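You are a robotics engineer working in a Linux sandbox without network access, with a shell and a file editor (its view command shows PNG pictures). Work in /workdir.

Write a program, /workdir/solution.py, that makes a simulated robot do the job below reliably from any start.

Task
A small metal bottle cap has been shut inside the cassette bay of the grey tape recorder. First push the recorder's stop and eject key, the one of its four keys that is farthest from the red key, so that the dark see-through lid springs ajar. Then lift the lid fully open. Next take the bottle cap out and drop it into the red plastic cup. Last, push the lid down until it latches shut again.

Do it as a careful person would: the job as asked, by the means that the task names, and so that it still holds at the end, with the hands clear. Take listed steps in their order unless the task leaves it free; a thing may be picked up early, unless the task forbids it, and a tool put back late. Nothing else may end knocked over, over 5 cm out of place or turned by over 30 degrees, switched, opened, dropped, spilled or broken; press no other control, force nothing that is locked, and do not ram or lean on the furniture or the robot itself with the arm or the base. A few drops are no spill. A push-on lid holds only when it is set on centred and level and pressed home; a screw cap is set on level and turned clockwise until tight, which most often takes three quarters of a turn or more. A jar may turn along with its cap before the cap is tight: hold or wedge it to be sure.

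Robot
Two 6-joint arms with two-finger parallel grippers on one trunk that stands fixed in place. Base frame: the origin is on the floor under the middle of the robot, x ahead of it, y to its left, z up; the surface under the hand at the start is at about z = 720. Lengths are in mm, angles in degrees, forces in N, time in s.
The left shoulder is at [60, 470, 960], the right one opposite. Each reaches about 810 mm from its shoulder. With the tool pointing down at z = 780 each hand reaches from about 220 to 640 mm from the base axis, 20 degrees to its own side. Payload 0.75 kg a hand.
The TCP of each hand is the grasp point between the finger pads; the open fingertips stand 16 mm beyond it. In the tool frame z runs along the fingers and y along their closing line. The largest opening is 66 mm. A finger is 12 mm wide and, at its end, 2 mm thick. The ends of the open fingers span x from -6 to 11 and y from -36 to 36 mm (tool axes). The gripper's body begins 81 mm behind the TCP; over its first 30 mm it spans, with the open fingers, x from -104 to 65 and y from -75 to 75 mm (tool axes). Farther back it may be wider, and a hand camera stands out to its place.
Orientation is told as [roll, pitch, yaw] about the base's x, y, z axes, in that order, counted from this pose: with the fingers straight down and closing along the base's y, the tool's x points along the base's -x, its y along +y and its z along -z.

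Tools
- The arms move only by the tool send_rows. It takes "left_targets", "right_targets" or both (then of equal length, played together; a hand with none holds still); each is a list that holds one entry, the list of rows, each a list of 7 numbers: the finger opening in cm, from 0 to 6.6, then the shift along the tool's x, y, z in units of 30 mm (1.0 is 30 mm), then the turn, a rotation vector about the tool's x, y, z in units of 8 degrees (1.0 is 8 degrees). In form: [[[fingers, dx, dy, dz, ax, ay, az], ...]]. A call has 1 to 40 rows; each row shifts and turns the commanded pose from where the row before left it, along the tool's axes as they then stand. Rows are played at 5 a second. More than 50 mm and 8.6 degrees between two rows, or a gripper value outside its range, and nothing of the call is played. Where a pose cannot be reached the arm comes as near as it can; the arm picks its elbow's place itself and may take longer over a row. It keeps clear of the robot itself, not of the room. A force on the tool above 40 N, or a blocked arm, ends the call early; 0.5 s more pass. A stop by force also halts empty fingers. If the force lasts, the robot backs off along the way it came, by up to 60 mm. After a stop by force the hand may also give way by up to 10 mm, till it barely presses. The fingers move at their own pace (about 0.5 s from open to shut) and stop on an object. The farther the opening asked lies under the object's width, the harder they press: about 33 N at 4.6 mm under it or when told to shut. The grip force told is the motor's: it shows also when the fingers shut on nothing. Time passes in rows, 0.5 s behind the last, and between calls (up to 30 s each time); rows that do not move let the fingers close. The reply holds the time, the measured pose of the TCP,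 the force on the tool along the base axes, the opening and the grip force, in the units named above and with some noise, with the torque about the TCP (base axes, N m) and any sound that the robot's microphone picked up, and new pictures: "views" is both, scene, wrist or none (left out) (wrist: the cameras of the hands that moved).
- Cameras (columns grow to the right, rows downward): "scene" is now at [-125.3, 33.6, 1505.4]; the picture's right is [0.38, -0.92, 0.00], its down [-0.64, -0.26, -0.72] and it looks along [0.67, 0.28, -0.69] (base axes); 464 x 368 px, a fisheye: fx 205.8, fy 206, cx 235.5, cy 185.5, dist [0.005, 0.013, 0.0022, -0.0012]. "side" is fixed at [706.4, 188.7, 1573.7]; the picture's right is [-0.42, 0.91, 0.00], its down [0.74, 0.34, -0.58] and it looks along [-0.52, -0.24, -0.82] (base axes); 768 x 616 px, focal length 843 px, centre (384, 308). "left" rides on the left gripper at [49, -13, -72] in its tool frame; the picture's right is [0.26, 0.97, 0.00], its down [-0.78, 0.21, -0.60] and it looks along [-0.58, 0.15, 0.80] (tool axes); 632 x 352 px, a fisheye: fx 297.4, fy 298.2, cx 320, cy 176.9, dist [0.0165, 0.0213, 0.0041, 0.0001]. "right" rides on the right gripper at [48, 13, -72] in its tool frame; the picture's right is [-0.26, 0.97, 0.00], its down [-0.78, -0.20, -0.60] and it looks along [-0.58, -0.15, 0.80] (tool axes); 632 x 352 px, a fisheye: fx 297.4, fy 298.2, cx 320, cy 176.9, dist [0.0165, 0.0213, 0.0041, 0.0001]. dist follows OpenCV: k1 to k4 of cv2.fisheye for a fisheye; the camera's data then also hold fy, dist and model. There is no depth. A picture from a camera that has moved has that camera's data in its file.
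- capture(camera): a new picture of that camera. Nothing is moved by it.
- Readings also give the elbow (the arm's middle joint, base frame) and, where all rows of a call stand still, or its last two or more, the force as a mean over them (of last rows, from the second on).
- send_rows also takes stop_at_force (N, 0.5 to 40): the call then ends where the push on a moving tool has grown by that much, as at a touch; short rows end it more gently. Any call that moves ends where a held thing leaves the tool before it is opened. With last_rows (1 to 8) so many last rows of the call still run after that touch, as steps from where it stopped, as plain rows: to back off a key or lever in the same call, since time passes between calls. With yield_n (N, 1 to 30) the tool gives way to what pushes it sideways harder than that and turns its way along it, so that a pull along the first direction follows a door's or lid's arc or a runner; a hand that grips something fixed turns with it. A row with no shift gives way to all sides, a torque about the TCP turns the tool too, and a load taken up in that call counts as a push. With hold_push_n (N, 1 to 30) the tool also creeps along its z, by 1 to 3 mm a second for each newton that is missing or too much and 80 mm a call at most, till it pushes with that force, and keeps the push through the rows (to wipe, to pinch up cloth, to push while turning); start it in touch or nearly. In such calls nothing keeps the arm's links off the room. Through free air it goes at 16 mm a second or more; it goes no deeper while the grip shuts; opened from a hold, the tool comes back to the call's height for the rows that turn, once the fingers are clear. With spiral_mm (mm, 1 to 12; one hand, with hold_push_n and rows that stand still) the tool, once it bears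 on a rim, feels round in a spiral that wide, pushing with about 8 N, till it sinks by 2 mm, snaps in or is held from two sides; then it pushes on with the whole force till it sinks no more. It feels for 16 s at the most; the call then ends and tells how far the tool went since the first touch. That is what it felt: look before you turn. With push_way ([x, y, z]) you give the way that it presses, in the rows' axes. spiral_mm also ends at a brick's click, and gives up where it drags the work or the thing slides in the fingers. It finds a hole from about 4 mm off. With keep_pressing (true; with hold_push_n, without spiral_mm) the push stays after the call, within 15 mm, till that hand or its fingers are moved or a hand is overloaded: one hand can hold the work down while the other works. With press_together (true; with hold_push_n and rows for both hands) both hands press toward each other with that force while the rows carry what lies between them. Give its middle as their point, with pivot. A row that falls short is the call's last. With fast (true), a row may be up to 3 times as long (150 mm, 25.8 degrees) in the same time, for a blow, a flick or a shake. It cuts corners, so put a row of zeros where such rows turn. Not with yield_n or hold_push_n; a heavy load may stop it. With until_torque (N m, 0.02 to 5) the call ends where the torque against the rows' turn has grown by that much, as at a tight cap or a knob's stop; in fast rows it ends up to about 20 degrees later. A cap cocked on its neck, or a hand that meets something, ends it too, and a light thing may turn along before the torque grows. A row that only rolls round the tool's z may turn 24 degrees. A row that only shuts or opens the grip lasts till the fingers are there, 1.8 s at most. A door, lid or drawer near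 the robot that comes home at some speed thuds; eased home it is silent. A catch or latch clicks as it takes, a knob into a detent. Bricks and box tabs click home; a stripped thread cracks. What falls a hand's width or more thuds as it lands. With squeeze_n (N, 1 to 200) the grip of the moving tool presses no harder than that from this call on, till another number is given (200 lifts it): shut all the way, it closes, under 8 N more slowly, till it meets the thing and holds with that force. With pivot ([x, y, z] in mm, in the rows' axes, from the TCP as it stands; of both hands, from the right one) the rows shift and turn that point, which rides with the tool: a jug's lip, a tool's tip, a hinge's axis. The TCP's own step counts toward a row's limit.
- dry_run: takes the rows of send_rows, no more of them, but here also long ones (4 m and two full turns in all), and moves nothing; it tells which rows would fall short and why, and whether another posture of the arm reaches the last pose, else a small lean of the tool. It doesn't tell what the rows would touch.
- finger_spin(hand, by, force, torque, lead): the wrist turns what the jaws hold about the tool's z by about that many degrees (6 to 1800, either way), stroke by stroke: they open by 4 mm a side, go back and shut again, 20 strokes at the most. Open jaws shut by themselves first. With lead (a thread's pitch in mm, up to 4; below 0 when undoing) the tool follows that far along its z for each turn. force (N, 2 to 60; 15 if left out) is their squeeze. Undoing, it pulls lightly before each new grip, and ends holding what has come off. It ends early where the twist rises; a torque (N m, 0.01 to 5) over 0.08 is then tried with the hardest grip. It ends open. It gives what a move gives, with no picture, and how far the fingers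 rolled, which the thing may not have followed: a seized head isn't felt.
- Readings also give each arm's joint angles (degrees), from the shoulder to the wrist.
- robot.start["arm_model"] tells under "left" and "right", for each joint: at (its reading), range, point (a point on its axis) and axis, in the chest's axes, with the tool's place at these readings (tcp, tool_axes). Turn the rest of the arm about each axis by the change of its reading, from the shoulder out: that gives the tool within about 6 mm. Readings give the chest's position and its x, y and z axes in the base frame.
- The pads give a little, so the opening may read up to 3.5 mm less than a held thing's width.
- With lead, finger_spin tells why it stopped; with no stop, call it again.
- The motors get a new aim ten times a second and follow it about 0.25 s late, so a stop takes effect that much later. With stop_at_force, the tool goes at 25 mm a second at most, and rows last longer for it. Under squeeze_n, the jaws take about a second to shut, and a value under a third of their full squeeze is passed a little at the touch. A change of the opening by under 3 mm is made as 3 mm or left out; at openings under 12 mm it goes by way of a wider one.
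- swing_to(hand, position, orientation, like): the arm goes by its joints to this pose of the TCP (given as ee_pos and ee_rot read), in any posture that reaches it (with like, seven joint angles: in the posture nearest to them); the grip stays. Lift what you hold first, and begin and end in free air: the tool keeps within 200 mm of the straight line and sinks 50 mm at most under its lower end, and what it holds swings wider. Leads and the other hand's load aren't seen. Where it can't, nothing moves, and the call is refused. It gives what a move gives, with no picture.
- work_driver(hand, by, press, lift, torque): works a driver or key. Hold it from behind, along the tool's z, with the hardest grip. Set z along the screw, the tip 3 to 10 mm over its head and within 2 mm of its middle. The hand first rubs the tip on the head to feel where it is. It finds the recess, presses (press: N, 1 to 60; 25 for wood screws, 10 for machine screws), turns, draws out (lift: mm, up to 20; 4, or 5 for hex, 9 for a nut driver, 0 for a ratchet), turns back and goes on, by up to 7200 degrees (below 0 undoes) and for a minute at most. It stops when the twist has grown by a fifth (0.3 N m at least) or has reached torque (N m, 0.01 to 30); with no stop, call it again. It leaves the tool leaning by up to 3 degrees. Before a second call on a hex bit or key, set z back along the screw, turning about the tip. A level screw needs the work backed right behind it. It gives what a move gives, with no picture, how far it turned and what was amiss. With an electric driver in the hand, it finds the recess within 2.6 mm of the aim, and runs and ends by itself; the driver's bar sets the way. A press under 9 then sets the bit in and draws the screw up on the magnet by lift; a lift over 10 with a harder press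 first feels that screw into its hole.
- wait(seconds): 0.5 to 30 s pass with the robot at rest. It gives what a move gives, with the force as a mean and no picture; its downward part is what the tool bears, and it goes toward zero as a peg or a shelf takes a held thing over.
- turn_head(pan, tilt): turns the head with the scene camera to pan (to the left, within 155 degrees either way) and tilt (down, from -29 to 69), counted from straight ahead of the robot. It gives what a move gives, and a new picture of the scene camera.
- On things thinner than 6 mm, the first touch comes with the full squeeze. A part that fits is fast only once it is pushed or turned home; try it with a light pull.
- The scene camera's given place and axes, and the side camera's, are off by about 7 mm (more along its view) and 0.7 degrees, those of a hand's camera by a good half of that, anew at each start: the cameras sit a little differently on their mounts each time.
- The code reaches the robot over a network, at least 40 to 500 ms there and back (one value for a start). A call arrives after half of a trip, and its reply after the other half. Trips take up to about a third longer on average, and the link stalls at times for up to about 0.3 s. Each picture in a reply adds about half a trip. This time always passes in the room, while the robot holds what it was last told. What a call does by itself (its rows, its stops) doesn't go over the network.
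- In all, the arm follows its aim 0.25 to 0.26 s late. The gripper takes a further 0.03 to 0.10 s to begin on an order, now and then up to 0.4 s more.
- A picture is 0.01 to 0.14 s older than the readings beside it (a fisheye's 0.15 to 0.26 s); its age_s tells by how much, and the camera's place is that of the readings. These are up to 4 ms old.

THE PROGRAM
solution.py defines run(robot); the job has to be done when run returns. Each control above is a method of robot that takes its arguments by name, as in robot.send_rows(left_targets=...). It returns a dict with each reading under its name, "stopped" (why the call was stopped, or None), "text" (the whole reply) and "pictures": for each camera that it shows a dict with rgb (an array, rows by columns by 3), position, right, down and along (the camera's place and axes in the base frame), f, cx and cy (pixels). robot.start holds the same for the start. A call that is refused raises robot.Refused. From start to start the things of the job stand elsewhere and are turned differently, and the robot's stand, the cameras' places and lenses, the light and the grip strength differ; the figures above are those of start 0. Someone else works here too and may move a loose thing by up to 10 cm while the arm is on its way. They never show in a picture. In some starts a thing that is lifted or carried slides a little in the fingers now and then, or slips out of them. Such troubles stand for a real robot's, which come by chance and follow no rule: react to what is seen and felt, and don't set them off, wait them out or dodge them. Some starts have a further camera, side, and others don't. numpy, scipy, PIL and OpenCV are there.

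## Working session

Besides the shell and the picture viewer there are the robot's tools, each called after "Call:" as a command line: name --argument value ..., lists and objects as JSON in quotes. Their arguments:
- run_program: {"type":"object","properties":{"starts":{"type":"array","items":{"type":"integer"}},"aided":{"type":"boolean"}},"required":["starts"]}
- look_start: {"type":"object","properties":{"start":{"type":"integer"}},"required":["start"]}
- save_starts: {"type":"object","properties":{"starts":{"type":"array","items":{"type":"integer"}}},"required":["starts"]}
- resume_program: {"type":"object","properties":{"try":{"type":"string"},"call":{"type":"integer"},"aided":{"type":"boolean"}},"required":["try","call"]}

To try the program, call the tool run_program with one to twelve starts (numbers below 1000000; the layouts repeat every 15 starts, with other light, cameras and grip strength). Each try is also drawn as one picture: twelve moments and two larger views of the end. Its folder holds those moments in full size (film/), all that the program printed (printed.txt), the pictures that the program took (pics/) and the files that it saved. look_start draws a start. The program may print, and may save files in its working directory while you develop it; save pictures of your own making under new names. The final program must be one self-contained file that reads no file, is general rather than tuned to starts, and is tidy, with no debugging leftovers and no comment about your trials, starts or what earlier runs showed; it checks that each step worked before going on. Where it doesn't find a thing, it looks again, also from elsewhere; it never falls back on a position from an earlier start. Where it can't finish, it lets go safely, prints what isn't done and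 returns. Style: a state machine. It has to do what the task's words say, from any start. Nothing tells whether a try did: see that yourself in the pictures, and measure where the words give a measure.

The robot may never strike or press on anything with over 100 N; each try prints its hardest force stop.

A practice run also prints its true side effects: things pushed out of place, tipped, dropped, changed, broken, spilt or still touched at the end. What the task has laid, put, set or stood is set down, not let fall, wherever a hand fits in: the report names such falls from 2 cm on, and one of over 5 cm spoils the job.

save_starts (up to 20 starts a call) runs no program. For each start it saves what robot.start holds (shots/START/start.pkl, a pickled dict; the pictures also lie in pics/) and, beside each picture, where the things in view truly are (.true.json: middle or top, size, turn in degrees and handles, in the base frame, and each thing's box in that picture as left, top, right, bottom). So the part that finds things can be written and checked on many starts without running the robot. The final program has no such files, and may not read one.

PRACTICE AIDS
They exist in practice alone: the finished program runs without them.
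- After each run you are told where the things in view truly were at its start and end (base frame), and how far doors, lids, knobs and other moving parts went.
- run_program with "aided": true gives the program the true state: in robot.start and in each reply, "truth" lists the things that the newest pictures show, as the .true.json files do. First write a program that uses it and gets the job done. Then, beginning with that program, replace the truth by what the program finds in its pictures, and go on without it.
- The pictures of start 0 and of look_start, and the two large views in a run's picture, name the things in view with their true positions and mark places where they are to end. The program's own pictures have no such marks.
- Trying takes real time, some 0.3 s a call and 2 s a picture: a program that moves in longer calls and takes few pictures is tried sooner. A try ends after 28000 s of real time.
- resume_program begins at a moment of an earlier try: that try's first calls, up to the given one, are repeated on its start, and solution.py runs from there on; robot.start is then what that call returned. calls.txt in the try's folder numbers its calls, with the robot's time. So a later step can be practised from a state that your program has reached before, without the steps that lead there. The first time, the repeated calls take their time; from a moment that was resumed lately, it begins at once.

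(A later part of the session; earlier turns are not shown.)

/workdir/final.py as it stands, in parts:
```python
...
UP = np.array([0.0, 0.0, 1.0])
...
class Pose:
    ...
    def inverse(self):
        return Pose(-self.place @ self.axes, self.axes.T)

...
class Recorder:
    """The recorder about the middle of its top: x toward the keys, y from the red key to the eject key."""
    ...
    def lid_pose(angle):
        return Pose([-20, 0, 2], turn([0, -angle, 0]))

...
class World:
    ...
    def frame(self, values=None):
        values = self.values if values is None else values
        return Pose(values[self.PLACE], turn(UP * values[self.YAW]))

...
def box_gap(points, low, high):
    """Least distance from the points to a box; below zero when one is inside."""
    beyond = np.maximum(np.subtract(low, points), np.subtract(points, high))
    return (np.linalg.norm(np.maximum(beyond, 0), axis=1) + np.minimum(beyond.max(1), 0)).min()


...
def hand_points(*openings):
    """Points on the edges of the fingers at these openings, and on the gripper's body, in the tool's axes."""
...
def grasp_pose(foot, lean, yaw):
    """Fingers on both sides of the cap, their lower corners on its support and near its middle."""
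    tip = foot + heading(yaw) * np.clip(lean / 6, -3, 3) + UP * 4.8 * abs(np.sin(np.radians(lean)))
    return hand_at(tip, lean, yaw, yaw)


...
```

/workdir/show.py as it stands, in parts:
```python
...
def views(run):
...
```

```bash
cd /workdir && cat src/g_job.py dev.py
```

```text
# ---------------------------------------------------------------- the job

class Retry(Exception):
    """A step did not go as it should; the hand backs off and the scene is looked at anew."""


class Job:
    """The state machine: each state is a method that returns the next one."""
    PARKED = np.array([330, -330, 1090])
    RECORDER_SURVEYS = [(380, -130), (330, 0), (380, -300), (480, -130), (260, -200), (400, -450)]
    TABLE_SURVEYS = [(360, -90), (440, -40), (300, 40), (400, 80), (540, -150), (330, -250), (520, -330)]
    ANY_LID = [0, 12, 30, 50, 70, 85, 99]
    LATCHED, FULLY_OPEN = 4.5, 97.0
    TAB_OPENING, CAP_OPENING = 62.0, 42.0
    VISITS = 8

    def __init__(self, robot):
        self.robot, self.arm, self.idle = robot, Arm(robot, "left"), Arm(robot, "right")
        self.world = World(robot, self.arm)
        self.cap = self.cap_side = self.lost_at = None
        self.carrying = self.cap_in_cup = self.cap_missing = False
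        self.failed_grasps, self.decoys = [], []

    # ---- moves and looks that the states share

    def hand(self):
        return self.world.true_pose(self.arm.pose)

    def check_move(self, done):
        if self.carrying:
            self.lost_at, self.carrying = self.hand().place, self.arm.holding
            if not self.carrying:
                raise Retry("the cap has left the fingers")
        if not done:
            raise Retry("a move was stopped")

    def go(self, *poses, **options):
        self.check_move(self.arm.move(*map(self.world.told_pose, poses), **options))

    def travel(self, pose):
        self.check_move(self.arm.travel(self.world.told_pose(pose)))

    def rise(self, height):
        """Lift the hand to a height above the table, drawing it in as far as its reach asks."""
        hand = self.hand()
        lift, inward = UP * max(self.world.table + height - hand.place[2], 10), -heading(self.arm.toward(hand.place))
        pull = self.easiest(range(0, 150, 10), lambda pull: [hand.shifted(lift + inward * pull)])
        self.go(hand.shifted(lift + inward * pull), step=12, free=False)

    def watch(self, lid_angles=None):
        self.world.capture()
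        if not (self.world.track_lid(lid_angles, 4) if lid_angles else self.world.track()):
            raise Retry("the recorder is not where it was")

    def approach(self, target, distances):
        """Come toward a target in stages, correcting the aim from a picture at each."""
        for distance in distances:
            self.go(target(distance), step=np.clip(distance / 5, 3, 20), hold=2)
            self.watch()

    def press(self, pose, depths):
        """Press straight down, a little harder each time, until something clicks."""
        for depth in depths:
            self.go(pose.shifted(UP * -depth), step=3, free=False)
            if "click" in self.arm.heard:
                return

    def easiest(self, choices, poses):
        """The first choice that stretches the arm in none of its poses, else the one that stretches it least."""
        elbows = [min(self.arm.elbow(*map(self.world.told_pose, poses(choice))), Arm.EASY_ELBOW) for choice in choices]
        if max(elbows) == 0:
            raise OutOfReach
        return choices[int(np.argmax(elbows))]

    def survey(self, place, height=370):
        """Take a picture looking down from above a place, or from as near to it as the arm comes."""
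        tip = np.array([*place[:2], self.world.table + height])
        toward = self.arm.toward(tip)

        def pose(pull):
            return hand_at(tip - heading(toward) * pull, 35 + pull / 15, toward, toward + 160 * self.arm.mirror[1])

        self.travel(pose(self.easiest(range(0, 400, 20), lambda pull: [pose(pull)])))
        self.world.capture()
        self.world.track()

    def look_into_bay(self):
        self.travel(self.world.frame() * hand_at([20, -25, 130], 15, 100, 110))
        self.watch(self.ANY_LID)

    def look_into_cup(self):
        """Whether the cap lies in the cup, seen from above the cup."""
        world = self.world
        for height in (70, 45):
            self.travel(hand_at(world.cup + UP * (CUP.height + height), *plan_release(world, 15)))
            world.capture()
            if not world.note_cup():
                raise Retry("the cup is not where it was")
            if world.cup_filling() > 0.3:
                return True
        return False

    def spot_cap(self):
        for foot, side in self.world.find_caps():
            if all(np.linalg.norm(foot - decoy) > 25 for decoy in self.decoys):
                self.cap, self.cap_side = foot, side
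                return True
        return False

    def at_lid(self, angle, radius, above, lean):
        point = Recorder.lid_pose(angle)([radius, 0, above])
        return self.world.frame() * hand_at(point, max(lean, 10 + 0.45 * angle))

    def next_step(self):
        world = self.world
        if self.cap_in_cup or self.cap_missing:
            step = self.close_lid if world.lid > self.LATCHED else self.finish
        elif world.cup is None:
            return self.find_cup
        elif self.carrying:
            return self.drop_cap
        elif world.lid > self.FULLY_OPEN:
            return self.find_cap
        else:
            step = self.open_lid if world.lid > self.LATCHED else self.press_key
        return step if self.arm.side == "right" else self.change_hands

    # ---- states

    def change_hands(self):
        self.arm.opening = 66
        self.travel(hand_at(self.PARKED * self.arm.mirror))
        self.arm, self.idle = self.idle, self.arm
        self.world.use(self.arm)
        for place in self.RECORDER_SURVEYS:
            self.arm.swing(hand_at([*place, 1030] * self.arm.mirror))
            self.arm.grip(66)
            if self.world.calibrate():
                break
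        return self.find_recorder if self.arm.side == "right" else self.next_step()

    def find_recorder(self):
        world = self.world
        for place in self.RECORDER_SURVEYS:
            self.travel(hand_at([*place, 1010]))
            world.capture()
            if world.search():
                self.go(world.frame() * hand_at([-70, -10, 190]), hold=2)
                self.watch(self.ANY_LID)
                return self.next_step()
        raise Retry("the recorder is not to be seen")

    def find_cup(self):
        for place in self.TABLE_SURVEYS:
            self.survey(place * self.arm.mirror[:2])
            self.world.note_bottle()
            if self.world.note_cup():
                return self.next_step()
        raise Retry("the cup is not to be seen")

    def press_key(self):
        world = self.world
        self.travel(world.frame() * hand_at([-40, 10, 150], 10, 30, 15))
        self.watch()
        toward = self.arm.toward(world.frame()(Recorder.EJECT_KEY)) + 10

        def pose(distance, lean):
            tip = world.frame()(Recorder.EJECT_KEY) + UP * (2 + distance)
            return hand_at(tip + heading(toward) * (4 - 0.5 * max(distance - 15, 0)), lean, toward, toward)

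        lean = self.easiest(range(24, 49, 4), lambda lean: [pose(-10, lean), pose(15, lean)])
        self.approach(lambda distance: pose(distance, lean), [75])
        self.arm.grip(0)
        self.approach(lambda distance: pose(distance, lean), [40, 15])
        self.press(pose(0, lean), (5, 9, 13, 17))
        self.go(pose(15, lean), pose(75, lean), step=10)
        self.arm.opening = self.TAB_OPENING
        self.go(world.frame() * hand_at([-10, 0, 130], 10), hold=2)
        self.watch([0, 12])
        return self.next_step()

    def open_lid(self):
        world = self.world
        lean = self.easiest(range(10, 46, 5), lambda lean: [self.at_lid(12, 84, above, lean) for above in (6, 60)])

        def at_tab(distance, angle=None):
            return self.at_lid(world.lid if angle is None else angle, 84.2, 6.5 + distance, lean)

        self.arm.opening = self.TAB_OPENING
        self.travel(at_tab(55).shifted(UP * 50 - heading(0) * 20))
        self.approach(at_tab, [55, 28, 12])
        self.go(at_tab(0), step=3)
        self.arm.grip(0, squeeze=8)
        try:
            if not 35 < self.arm.width < 45:
                raise Retry("the fingers missed the lid's tab")
            self.go(*[at_tab(0, angle) for angle in np.linspace(world.lid, 103, 22)[1:]], step=8, free=False)
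        finally:
            self.arm.grip(self.TAB_OPENING)
        self.go(at_tab(25, 100), at_tab(25, 100).shifted(UP * 55), step=10)
        self.look_into_bay()
        return self.next_step()

    def find_cap(self):
        world = self.world
        self.arm.opening = 66
        if self.arm.side == "right":
            self.look_into_bay()
            if self.spot_cap():
                return self.take_cap
        places = [] if self.lost_at is None else [self.lost_at]
        for place in places + [place * self.arm.mirror[:2] for place in self.TABLE_SURVEYS]:
            self.survey(place)
            if self.spot_cap():
                return self.take_cap
        if self.look_into_cup():
            self.cap_in_cup = True
        elif self.arm.side == "right":
            self.rise(300)
            return self.change_hands
        else:
            self.cap_missing = True
        self.rise(300)
        return self.next_step()

    def take_cap(self):
        world = self.world
        try:
            plan = plan_grasp(world, self.cap, self.CAP_OPENING, self.failed_grasps)[1]
        except OutOfReach:
            return self.change_hands

        def pose(height):
            return grasp_pose(self.cap, *plan).shifted(UP * height - heading(self.arm.toward(self.cap)))

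        self.arm.opening = self.CAP_OPENING
        self.travel(pose(world.table + 170 - self.cap[2]))
        for height in (45, 26, 13, 6):
            self.go(pose(height), step=np.clip(height / 4, 3, 20), hold=2, free=height > 10)
            world.capture()
            world.track()
            caps = world.find_round(self.cap_side, world.support(self.cap), 3, near=self.cap)
            if caps:
                self.cap = caps[0]
            elif 6 < height < 40:
                raise Retry("the cap is not where it was")
        for depth in (1.5, 4, 6.5):
            self.go(pose(-depth), step=3, free=False, hold=2)
            if self.hand().place[2] - pose(-depth).place[2] > 2:
                break
        self.arm.grip(0, squeeze=6)
        self.lost_at, self.carrying = self.cap, self.arm.holding
        if not self.carrying:
            self.failed_grasps.append(plan)
            raise Retry("the fingers missed the cap")
        self.go(pose(20), step=5, free=False, hold=0)
        self.go(pose(world.table + 165 - self.cap[2]), step=15)
        return self.next_step()

    def drop_cap(self):
        world = self.world
        plan = plan_release(world, 15)

        def pose(height):
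            return hand_at(world.cup + UP * (CUP.height + height), *plan)

        self.travel(pose(70))
        for height in (35, 15):
            aim = world.cup
            world.capture()
            if not world.note_cup():
                raise Retry("the cup is not where it was")
            if np.linalg.norm(world.cup - aim) > 35:
                return self.drop_cap
            self.go(pose(height), step=8, hold=2)
        self.arm.grip(50)
        self.carrying = False
        self.arm.opening = 66
        self.go(pose(70), step=10)
        return self.check_cup

    def check_cup(self):
        self.cap_in_cup = self.look_into_cup()
        self.rise(260)
        return self.next_step()

    def close_lid(self):
        world = self.world
        self.arm.opening = 66
        self.travel(world.frame() * hand_at([-70, -10, 190]))
        self.watch(self.ANY_LID)
        lean = self.easiest(range(10, 46, 5), lambda lean: [self.at_lid(0, 68, above, lean) for above in (0, 60)])
        self.arm.opening = 0
        behind = self.at_lid(world.lid, 68, 30, lean)
        self.go(behind.shifted(UP * 70), behind, step=12)
        self.go(*[self.at_lid(angle, 68, 4, lean) for angle in np.linspace(world.lid, 12, 20)], step=8, free=False)
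        self.press(self.at_lid(0, 68, 4, lean), (0, 5, 10, 15, 20, 26))
        self.go(self.at_lid(0, 68, 60, lean), step=10)
        self.arm.opening = 66
        self.go(world.frame() * hand_at([-10, 0, 130], 10), hold=3)
        self.watch([0, 12, 30])
        return self.next_step()

    def back_off(self):
        if not self.carrying:
            self.arm.grip(max(self.arm.opening, 30))
        self.rise(260)
        self.arm.swing(self.arm.pose)
        if self.carrying:
            return self.next_step()
        self.arm.opening = 66
        return self.find_recorder if self.arm.side == "right" else self.next_step()

    def finish(self):
        self.rise(260)
        print("The cap is in the cup and the lid is latched." if self.cap_in_cup else "not done")
        return None

    def run(self):
        state, visits = self.change_hands, Counter()
        while state:
            visits[state] += 1
            if visits[state] > self.VISITS:
                print("giving up")
                return
            try:
                state = state()
            except (Retry, OutOfReach, self.robot.Refused) as trouble:
                print(f"{state.__name__}: {trouble!r}")
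                state = self.back_off


def run(robot):
    Job(robot).run()


# ================= development harness (not part of the final program)
import pickle, time, traceback
np.set_printoptions(suppress=True, linewidth=220, precision=1)
LOG = []; STATES = []
class Spy:
    def __init__(s, robot): s._r = robot; s.start = robot.start; s.Refused = robot.Refused; s.n = 0; s.last = robot.start
    def __getattr__(s, name):
        f = getattr(s._r, name)
        def call(**k):
            r = f(**k); s.n += 1; LOG.append(dict(call=name, n=s.n, args=k, r=r)); s.last = r
            return r
        return call
def _truth(r):
    o = ''
    for t in r.get('truth') or []:
        if t['name'] == 'cassette lid': o += ' LID %s' % t.get('now')
        if t['name'] in ('bottle cap', 'plastic cup', 'tape recorder'): o += ' %s %s' % (t['name'][-3:], [int(v) for v in t['centre']])
    return o
_follow = Arm.follow
def follow(s, path, free=True, hold=1):
    d = _follow(s, path, free, hold); aim = s.forward(path[-1])[0]
    print('  #%d t%.0f %s move' % (s.robot.n, s.reply['t'], s.side[0]), aim.place, 'err', s.pose.place - aim.place, 'w', s.width, s.heard, s.reply['stopped'] or '', '' if d else 'SHORT')
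    return d
Arm.follow = follow
_grip = Arm.grip
def grip(s, *a, **k):
    p = s.pose.place; d = _grip(s, *a, **k); print('  #%d grip' % s.robot.n, a, k, 'w', s.width, 'F', s.read('finger_force'), 'moved', s.pose.place - p, s.heard); return d
Arm.grip = grip
_capture = World.capture
def capture(s, *a, **k):
    _capture(s, *a, **k); LOG[-1]['world'] = dict(values=s.values.copy(), cov=s.covariance.copy(), mount=(s.mount.place, s.mount.axes), told=(s.told.place, s.told.axes), width=s.arm.width, side=s.arm.side, holding=s.arm.holding, cup=s.cup, bottle=s.bottle)
    print('  #%d look' % s.robot.n, _truth(s.robot.last))
World.capture = capture
_adopt = World.adopt
def adopt(s, fit):
    ok = _adopt(s, fit); LOG[-1]['fit'] = dict(values=fit.values.copy(), ok=ok, q=fit.quality)
    print('     fit', ok, fit.values, 'n', fit.seen, 'q %.2f' % fit.quality); return ok
World.adopt = adopt
def _named(name):
    f = getattr(Job, name)
    def g(s, *a): print('==', name); STATES.append(name); return f(s, *a)
    g.__name__ = name; setattr(Job, name, g)
for _n in ('change_hands', 'find_recorder', 'find_cup', 'press_key', 'open_lid', 'take_cap', 'find_cap', 'check_cup', 'back_off', 'finish', 'drop_cap', 'close_lid'):
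    if hasattr(Job, _n): _named(_n)
_run = run
def run(robot):
    LOG.append(dict(call='start', n=0, r=robot.start))
    try: _run(Spy(robot))
    except Exception: print(traceback.format_exc()[-900:])
    finally:
        pickle.dump(LOG, open('log.pkl', 'wb'))
        print(' ' * 2500); print(' '.join(STATES))
_pg = plan_grasp
def plan_grasp(world, foot, *a):
    t = time.time(); r = _pg(world, foot, *a); print('  plan_grasp', world.frame().inverse()(foot), r, '%.1fs' % (time.time() - t)); return r
_pr = plan_release
def plan_release(world, *a):
    t = time.time(); r = _pr(world, *a); print('  plan_release', world.cup, world.bottle, np.array(r), '%.1fs' % (time.time() - t)); return r

_cf = World.cup_filling
def cup_filling(s):
    r = _cf(s); print('  cup filling %.2f' % r, s.cup); return r
World.cup_filling = cup_filling
```

View /workdir/start0/pics/000_side.png

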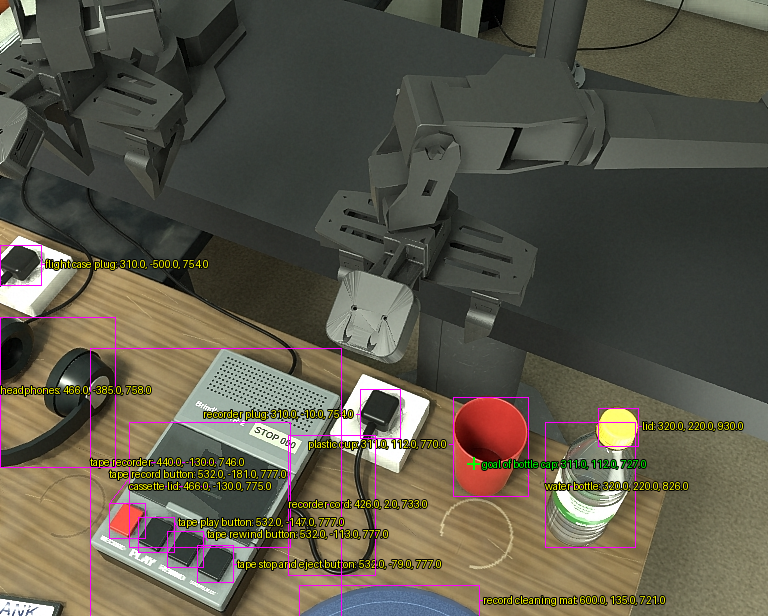

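```bash
cd /workdir && ls runs | tail -20; ls runs/016* runs/017* | head -60; cat show.py from.sh lib.py; cat exp2.py
```

```text
013_start1
013_start2
013_start3
013_start4
013_start5
013_start6
013_start7
014_start1
014_start3
015_start10
015_start11
015_start12
015_start3
015_start8
015_start9
016_start9
017_start12
017_start16
017_start2
017_start9
runs/016_start9:
calls.txt
film
film.png
pics
printed.txt
solution.py

runs/017_start12:
calls.txt
film
film.png
log.pkl
pics
printed.txt
solution.py

runs/017_start16:
calls.txt
film
film.png
log.pkl
pics
printed.txt
solution.py

runs/017_start2:
calls.txt
film
film.png
log.pkl
pics
printed.txt
solution.py

runs/017_start9:
calls.txt
film
film.png
log.pkl
pics
printed.txt
solution.py
from lib import *
import sys
class Fake:
    def __init__(s,st): s.start=st
    def capture(s,camera): return s.r
def views(run):
    L=pickle.load(open(f'/workdir/runs/{run}/log.pkl','rb')); rb=Fake(L[0]['r']); Ws={}
    for e in L:
        if 'world' in e:
            w=e['world']; side=w['side']
            if side not in Ws: Ws[side]=World(rb,Arm(rb,side))
            W=Ws[side]; W.values=w['values'].copy(); W.covariance=w['cov'].copy(); W.mount=Pose(*w['mount']); W.told=Pose(*w['told'])
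            W.picture=Picture(e['r']['pictures'][side]); W.picture.hidden|=Fingers.mask(W.picture,W.mount,w['width'],w.get('holding',15<w['width']<36))
            W.cup=w.get('cup'); W.bottle=w.get('bottle')
            yield e,W
if __name__=='__main__':
    run=sys.argv[1]; sel=[int(x) for x in sys.argv[2].split(',')] if len(sys.argv)>2 and sys.argv[2]!='all' else None; k=float(sys.argv[3]) if len(sys.argv)>3 else 1; cols=int(sys.argv[4]) if len(sys.argv)>4 else 3
    ims=[];lab=[]
    for e,W in views(run):
        if sel and e['n'] not in sel: continue
        v=e['fit']['values'] if 'fit' in e else W.values
        ims.append(overlay(W.picture,W.fitter(v,W.covariance).outline(v)[1][::1 if k>1.2 else 2] if 'fit' in e else [],k,mask=False)); lab.append(str(e['n']))
    mont(ims,'/workdir/v/a.png',cols,labels=lab)
# usage: from.sh run state nlines
awk -v s="== $2" '$0==s{f=1} f' runs/$1/printed.txt | head -${3:-40} | cut -c1-230
import glob,pickle
exec(''.join(open(f).read() for f in sorted(glob.glob('/workdir/src/*.py'))))
from cam import start
from xarm import rot_of
from mont import mont
np.set_printoptions(suppress=True,linewidth=200,precision=2)
def overlay(pc,pix,k=2,mask=True,gamma=.7):
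    im=(255*(pc.rgb/255)**gamma).astype(np.uint8)
    if mask: im[pc.hidden]=im[pc.hidden]*.6+np.array([0,0,60])
    im=cv2.resize(im,None,fx=k,fy=k,interpolation=cv2.INTER_CUBIC)
    for u in pix: cv2.circle(im,tuple(np.round((u+.5)*k-.5).astype(int)),1,(255,255,0),-1)
    return im

# ---- experiment: repeated grasps
def tr(name):
    for e in reversed(LOG):
        for t in e['r'].get('truth') or []:
            if t['name'] == name: return t
def captruth():
    c, r = tr('bottle cap'), tr('tape recorder')
    return np.array(c['centre']) - r['centre'] - [0, 0, 26], c.get('tilt')
def gp(foot, lean, yaw, fwd):
    return hand_at(foot + heading(yaw) * fwd * np.sign(lean) + UP * 4.8 * abs(np.sin(np.radians(lean))), lean, yaw, yaw)
def take_cap(self):
    world, arm = self.world, self.arm
    self.check_move = lambda d: None
    trials = list(TRIALS); np.random.default_rng(int(arm.robot.start['right_ee_pos'][0] * 10)).shuffle(trials); n = 0; last = None
    while trials and n < 26:
        n += 1
        floor = lambda: world.values[2] + Recorder.BAY_FLOOR
        f = [(x, s) for s in (CAP, UPTURNED_CAP) for x in world.find_round(s, floor(), 2)] if last else [(self.cap, self.cap_side)]
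        if not f:
            arm.opening = 66; self.rise(170); self.look_into_bay(); f = world.find_caps(); last = None
            if not f: print('XX no cap', captruth()); return
        foot, side = f[0]; loc = world.frame().inverse()(foot); foot[2] = floor()
        away = np.abs(loc[:2] - [18, 0]).max() > 2.6
        if away: lean, yaw = plan_grasp(world, foot, 42, [])[1]; fwd, sq = 1, 6; lean = lean or 1
        else: lean, yaw, fwd, sq = trials.pop()
        G = lambda h: gp(foot, lean, yaw, fwd).shifted(UP * h - heading(arm.toward(foot)))
        arm.opening = 42
        if last != (lean, yaw):
            self.rise(170); self.travel(G(135)); self.go(G(45), hold=2); world.capture(); world.track()
            f = world.find_round(side, floor(), 2, near=foot); foot = f[0] if f else foot; foot[2] = floor()
        last = (lean, yaw)
        for h in (26, 13, 6):
            self.go(G(h), step=np.clip(h / 4, 3, 20), hold=2, free=h > 10)
            world.capture(); world.track(); f = world.find_round(side, floor(), 1.5, near=foot); foot = f[0] if f else foot; foot[2] = floor()
        for depth in (1.5, 4, 6.5):
            self.go(G(-depth), step=3, free=False, hold=2)
            if self.hand().place[2] - G(-depth).place[2] > 2: break
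        def rel():
            world.capture(); c = self.hand()([[4.8 * np.sign(lean), s * arm.width / 2, 16] for s in (-1, 1)]); lv = c[:, 2].min()
            a = world.find_round(side, lv, 0.3, near=foot); b = world.find_round(side, lv, 20, near=foot); F = heading(yaw) * np.sign(lean)
            o = 'low %.1f roll %.1f' % (lv - floor(), c[0, 2] - c[1, 2])
            if a: o += ' inside %.1f lat %.1f' % ((a[0] - c.mean(0)) @ F, (a[0] - c.mean(0)) @ heading(yaw + 90))
            if b: o += ' | size dz %.1f inside %.1f' % (b[0][2] - lv, (b[0] - c.mean(0)) @ F)
            return o
        o = rel(); before = captruth()[0]
        arm.grip(0, squeeze=sq)
        if sq < 6: arm.grip(0, squeeze=6)
        w = arm.width; world.capture(); d = captruth()[0] - before; tilt = captruth()[1]
        g = G(0)
        ok = arm.holding and arm.move(world.told_pose(g.shifted(UP * 20)), step=5, free=False, hold=0) and arm.move(world.told_pose(g.shifted(UP * 90)), world.told_pose(g.shifted(UP * 30)), step=20)
        world.capture()
        print('XX', 'A' if away else 'T', 'up' if side is CAP else 'down', (lean, yaw, fwd, sq), loc[:2], 'd%.1f' % depth, o, '|| w', w, 'moved %.1f %.1f %.0f' % (d @ heading(yaw) * np.sign(lean), d @ heading(yaw + 90), d[2]), 'tilt', tilt, '|| ok', ok, arm.width, captruth()[1])
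        if ok:
            if away:
                lean, yaw = 25, 135; last = (lean, yaw)
            d = np.array([18, 0, 0]) - captruth()[0]; d[2] = 0
            here = self.hand(); g = Pose([*(here.place + d)[:2], g.place[2]], g.axes)
            if away:
                last = None; cap = here.inverse()(here.place * [1, 1, 0] - d * 0 + 0)
                g = Pose(g.place, g.axes); off = plan_grasp(world, world.frame()([18, 0, -18]), 36, [])[1]
                g = gp(world.frame()([18, 0, -17]), 25, 135, 2); self.rise(160); self.travel(g.shifted(UP * 120)); self.go(g.shifted(UP * 20), hold=2); world.capture(); world.track()
                d = np.array([18, 0, 0]) - captruth()[0]; d[2] = 0; g = Pose([*(self.hand().place + d)[:2], g.place[2]], g.axes); last = (25, 135)
            self.go(g.shifted(UP * 12), g.shifted(UP * 3), step=4, free=False)
            arm.grip(40)
            self.go(g.shifted(UP * 40), step=6, hold=2)
        else:
            arm.grip(42); self.go(g.shifted(UP * 50), step=8); arm.swing(arm.pose)
        world.capture(); world.track(); last = last or (0, 0)
Job.take_cap = take_cap
TRIALS = [(l, y, f, 6) for l, y in ((25, 135), (20, 140), (30, 130), (-20, -45)) for f in (-1.5, 1, 3.5)] + [(25, 135, f, 3) for f in (-1.5, 1, 3.5)]
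```

```bash
cd /workdir && cat > t27.py <<'E'
from show import *
run='015_start10'
for e,W in views(run):
    if W.lid>97 and W.cup is not None: break
print(W.values,W.cup,W.bottle)
pts=hand_points(42,30)
def gaps(foot,lean,yaw):
    p=W.frame().inverse()(grasp_pose(W.frame()(foot),lean,yaw)(pts)); tl=Recorder.lid_pose(W.lid).inverse()
    near=p[(p[:,2]>foot[2]+3)&(p[:,2]<25)]
    lid=min(box_gap(tl(p+UP*l),*b) for b in (Recorder.PLATE,Recorder.TAB) for l in (0,20,45,80))
    return np.array([lid,min(box_gap(near,*b) for b in Recorder.KEYS),min(box_gap(near,*b) for b in Recorder.SOLIDS[:-2]),min(box_gap(near,*b) for b in Recorder.SOLIDS[-2:])])
for foot in ([18,0,-18],[16,2,-18],[20,-2,-18]):
  print(foot)
  for lean in (15,20,25,30,35):
    print(lean,' | '.join('%d %s'%(y,' '.join('%.1f'%g for g in gaps(np.array(foot,float),lean,y)[[0,2,3]])) for y in (115,120,125,130,135,140,145,150)))
E
python3 t27.py; grep -h "plan_grasp" runs/01[45]_*/printed.txt | cut -c1-120 | head -40
```

```text
[ 449.07 -140.6   769.94    1.58  100.59    6.83   -9.97    3.79    3.89   -0.79   -4.38] [377.42  84.1  717.97] [325.57 199.29 717.97]
[18, 0, -18]
15 115 -0.9 5.8 8.0 | 120 -0.2 6.1 6.6 | 125 -0.3 6.5 5.3 | 130 -1.0 7.2 3.9 | 135 0.1 8.0 2.5 | 140 0.1 8.0 1.5 | 145 5.0 8.0 0.6 | 150 10.3 8.0 -0.2
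20 115 -0.8 5.2 7.4 | 120 -0.5 5.4 5.9 | 125 -0.2 5.9 4.5 | 130 -0.8 6.5 3.4 | 135 0.9 7.3 2.1 | 140 6.0 7.4 1.0 | 145 11.3 7.4 0.4 | 150 15.6 7.4 -0.5
25 115 -0.4 4.4 6.4 | 120 -0.1 4.6 4.9 | 125 -0.8 5.0 3.4 | 130 1.3 5.6 2.3 | 135 6.5 6.1 1.3 | 140 12.0 6.9 0.4 | 145 16.2 7.3 -0.1 | 150 18.0 7.3 -1.1
30 115 -0.6 3.6 5.5 | 120 -1.0 3.6 4.0 | 125 0.6 3.6 2.4 | 130 6.1 3.9 1.2 | 135 11.8 4.3 0.7 | 140 16.0 4.8 -0.0 | 145 17.7 5.6 -0.5 | 150 19.5 6.7 -1.7
35 115 -0.7 2.3 4.6 | 120 -0.9 2.1 3.2 | 125 4.2 2.1 1.6 | 130 10.5 2.1 0.2 | 135 15.7 2.3 0.1 | 140 17.3 2.7 -0.4 | 145 19.0 3.5 -0.9 | 150 20.8 4.7 -1.6
[16, 2, -18]
15 115 -0.6 5.8 10.1 | 120 -0.8 6.1 8.7 | 125 -0.5 6.6 7.2 | 130 0.1 7.3 5.8 | 135 -0.6 8.0 4.3 | 140 -0.1 8.0 2.9 | 145 3.0 8.0 1.4 | 150 8.3 8.0 -0.1
20 115 -0.9 6.3 9.9 | 120 -0.2 6.6 8.5 | 125 -0.4 7.2 7.0 | 130 -0.2 7.4 5.6 | 135 -1.0 7.4 4.2 | 140 4.0 7.4 2.8 | 145 9.4 7.4 1.4 | 150 13.6 7.4 0.2
25 115 0.3 6.1 8.8 | 120 -0.4 6.2 7.3 | 125 -0.4 6.5 5.9 | 130 -0.7 7.0 4.5 | 135 4.5 7.3 3.3 | 140 10.0 7.3 2.8 | 145 14.2 7.3 1.5 | 150 16.0 7.3 0.1
30 115 -0.0 5.1 7.7 | 120 -0.9 5.0 6.1 | 125 -0.7 5.0 4.6 | 130 4.1 5.2 3.4 | 135 9.9 5.6 2.2 | 140 14.0 6.3 1.9 | 145 15.7 7.2 0.9 | 150 17.5 7.3 -0.3
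35 115 0.3 3.6 6.8 | 120 -0.7 3.3 5.1 | 125 2.3 3.2 3.4 | 130 8.3 3.3 2.1 | 135 13.8 3.7 1.4 | 140 15.3 4.3 1.1 | 145 17.0 5.3 0.4 | 150 18.8 6.5 -0.8
[20, -2, -18]
15 115 -0.5 4.5 5.5 | 120 -0.8 4.7 4.0 | 125 -0.9 5.1 2.6 | 130 0.2 5.6 1.4 | 135 -0.9 6.4 0.6 | 140 2.0 7.4 -0.1 | 145 7.0 8.0 -1.2 | 150 12.3 8.0 -1.9
20 115 -0.5 3.9 4.9 | 120 -0.7 4.0 3.6 | 125 -0.2 4.4 2.1 | 130 -0.8 4.9 0.9 | 135 2.9 5.7 0.5 | 140 7.9 6.7 -0.1 | 145 13.3 7.4 -1.2 | 150 17.5 7.4 -1.8
25 115 -1.0 3.0 4.0 | 120 -0.1 3.1 2.7 | 125 -0.8 3.4 1.3 | 130 3.3 3.9 0.2 | 135 8.5 4.7 -0.1 | 140 14.0 5.4 -0.5 | 145 18.2 6.3 -1.6 | 150 20.0 7.3 -2.0
30 115 0.4 2.1 3.2 | 120 -0.8 2.2 1.9 | 125 2.6 2.3 0.8 | 130 8.1 2.5 -0.3 | 135 13.8 2.8 -0.8 | 140 18.0 3.5 -0.8 | 145 19.6 4.3 -2.0 | 150 21.5 5.2 -2.2
35 115 -0.8 0.7 2.7 | 120 0.5 0.5 1.2 | 125 6.2 0.5 0.2 | 130 12.9 0.6 -0.8 | 135 17.7 1.0 -1.6 | 140 19.3 1.7 -1.1 | 145 21.0 2.2 -1.9 | 150 22.8 3.0 -2.0
  plan_grasp [ 17.7  -0.8 -16.4] (np.float64(-0.5130684481896205), (25, 135)) 3.0s
  plan_grasp [ 17.4  -0.7 -16.6] (np.float64(-2.2947182486859696), (30, 130)) 2.6s
  plan_grasp [ 17.8  -0.8 -15.9] (np.float64(-0.23536135209514175), (30, 135)) 4.2s
  plan_grasp [ 17.6  -0.4 -17.7] (np.float64(-0.48708210117020984), (20, 145)) 6.9s
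  plan_grasp [-22.6 105.7 -52.8] (np.float64(0.7762716494632285), (40, -45)) 3.6s
  plan_grasp [-25.7 103.6 -53.2] (np.float64(0.10135199197516087), (40, -45)) 3.5s
  plan_grasp [-27.  102.5 -53.1] (np.float64(0.8213029874882629), (-35, 135)) 4.9s
  plan_grasp [-27.1 102.  -53.1] (np.float64(-0.31489564260046876), (40, -45)) 3.3s
  plan_grasp [-27.  102.2 -52.7] (np.float64(0.6945821591959289), (-35, 135)) 3.3s
  plan_grasp [183.8  74.  -51.8] (np.float64(-12.26709254951322), (-35, -165)) 6.7s
  plan_grasp [-27.1 102.2 -52.7] (np.float64(0.5949826821961892), (-35, 135)) 3.2s
  plan_grasp [ 17.8   0.  -17.6] (np.float64(-0.8762148130839698), (20, 145)) 5.2s
  plan_grasp [18.1 -4.  -9.2] (np.float64(1.2395976207586608), (40, 125)) 8.6s
  plan_grasp [ 17.4   0.  -17.1] (np.float64(-0.07056003158571034), (25, 135)) 5.8s
  plan_grasp [ 17.3   0.1 -18.8] (np.float64(-0.6447097707880622), (20, 145)) 3.7s
  plan_grasp [ 31.8  -7.6 -18.7] (np.float64(2.934732916010785), (15, -175)) 4.5s
```

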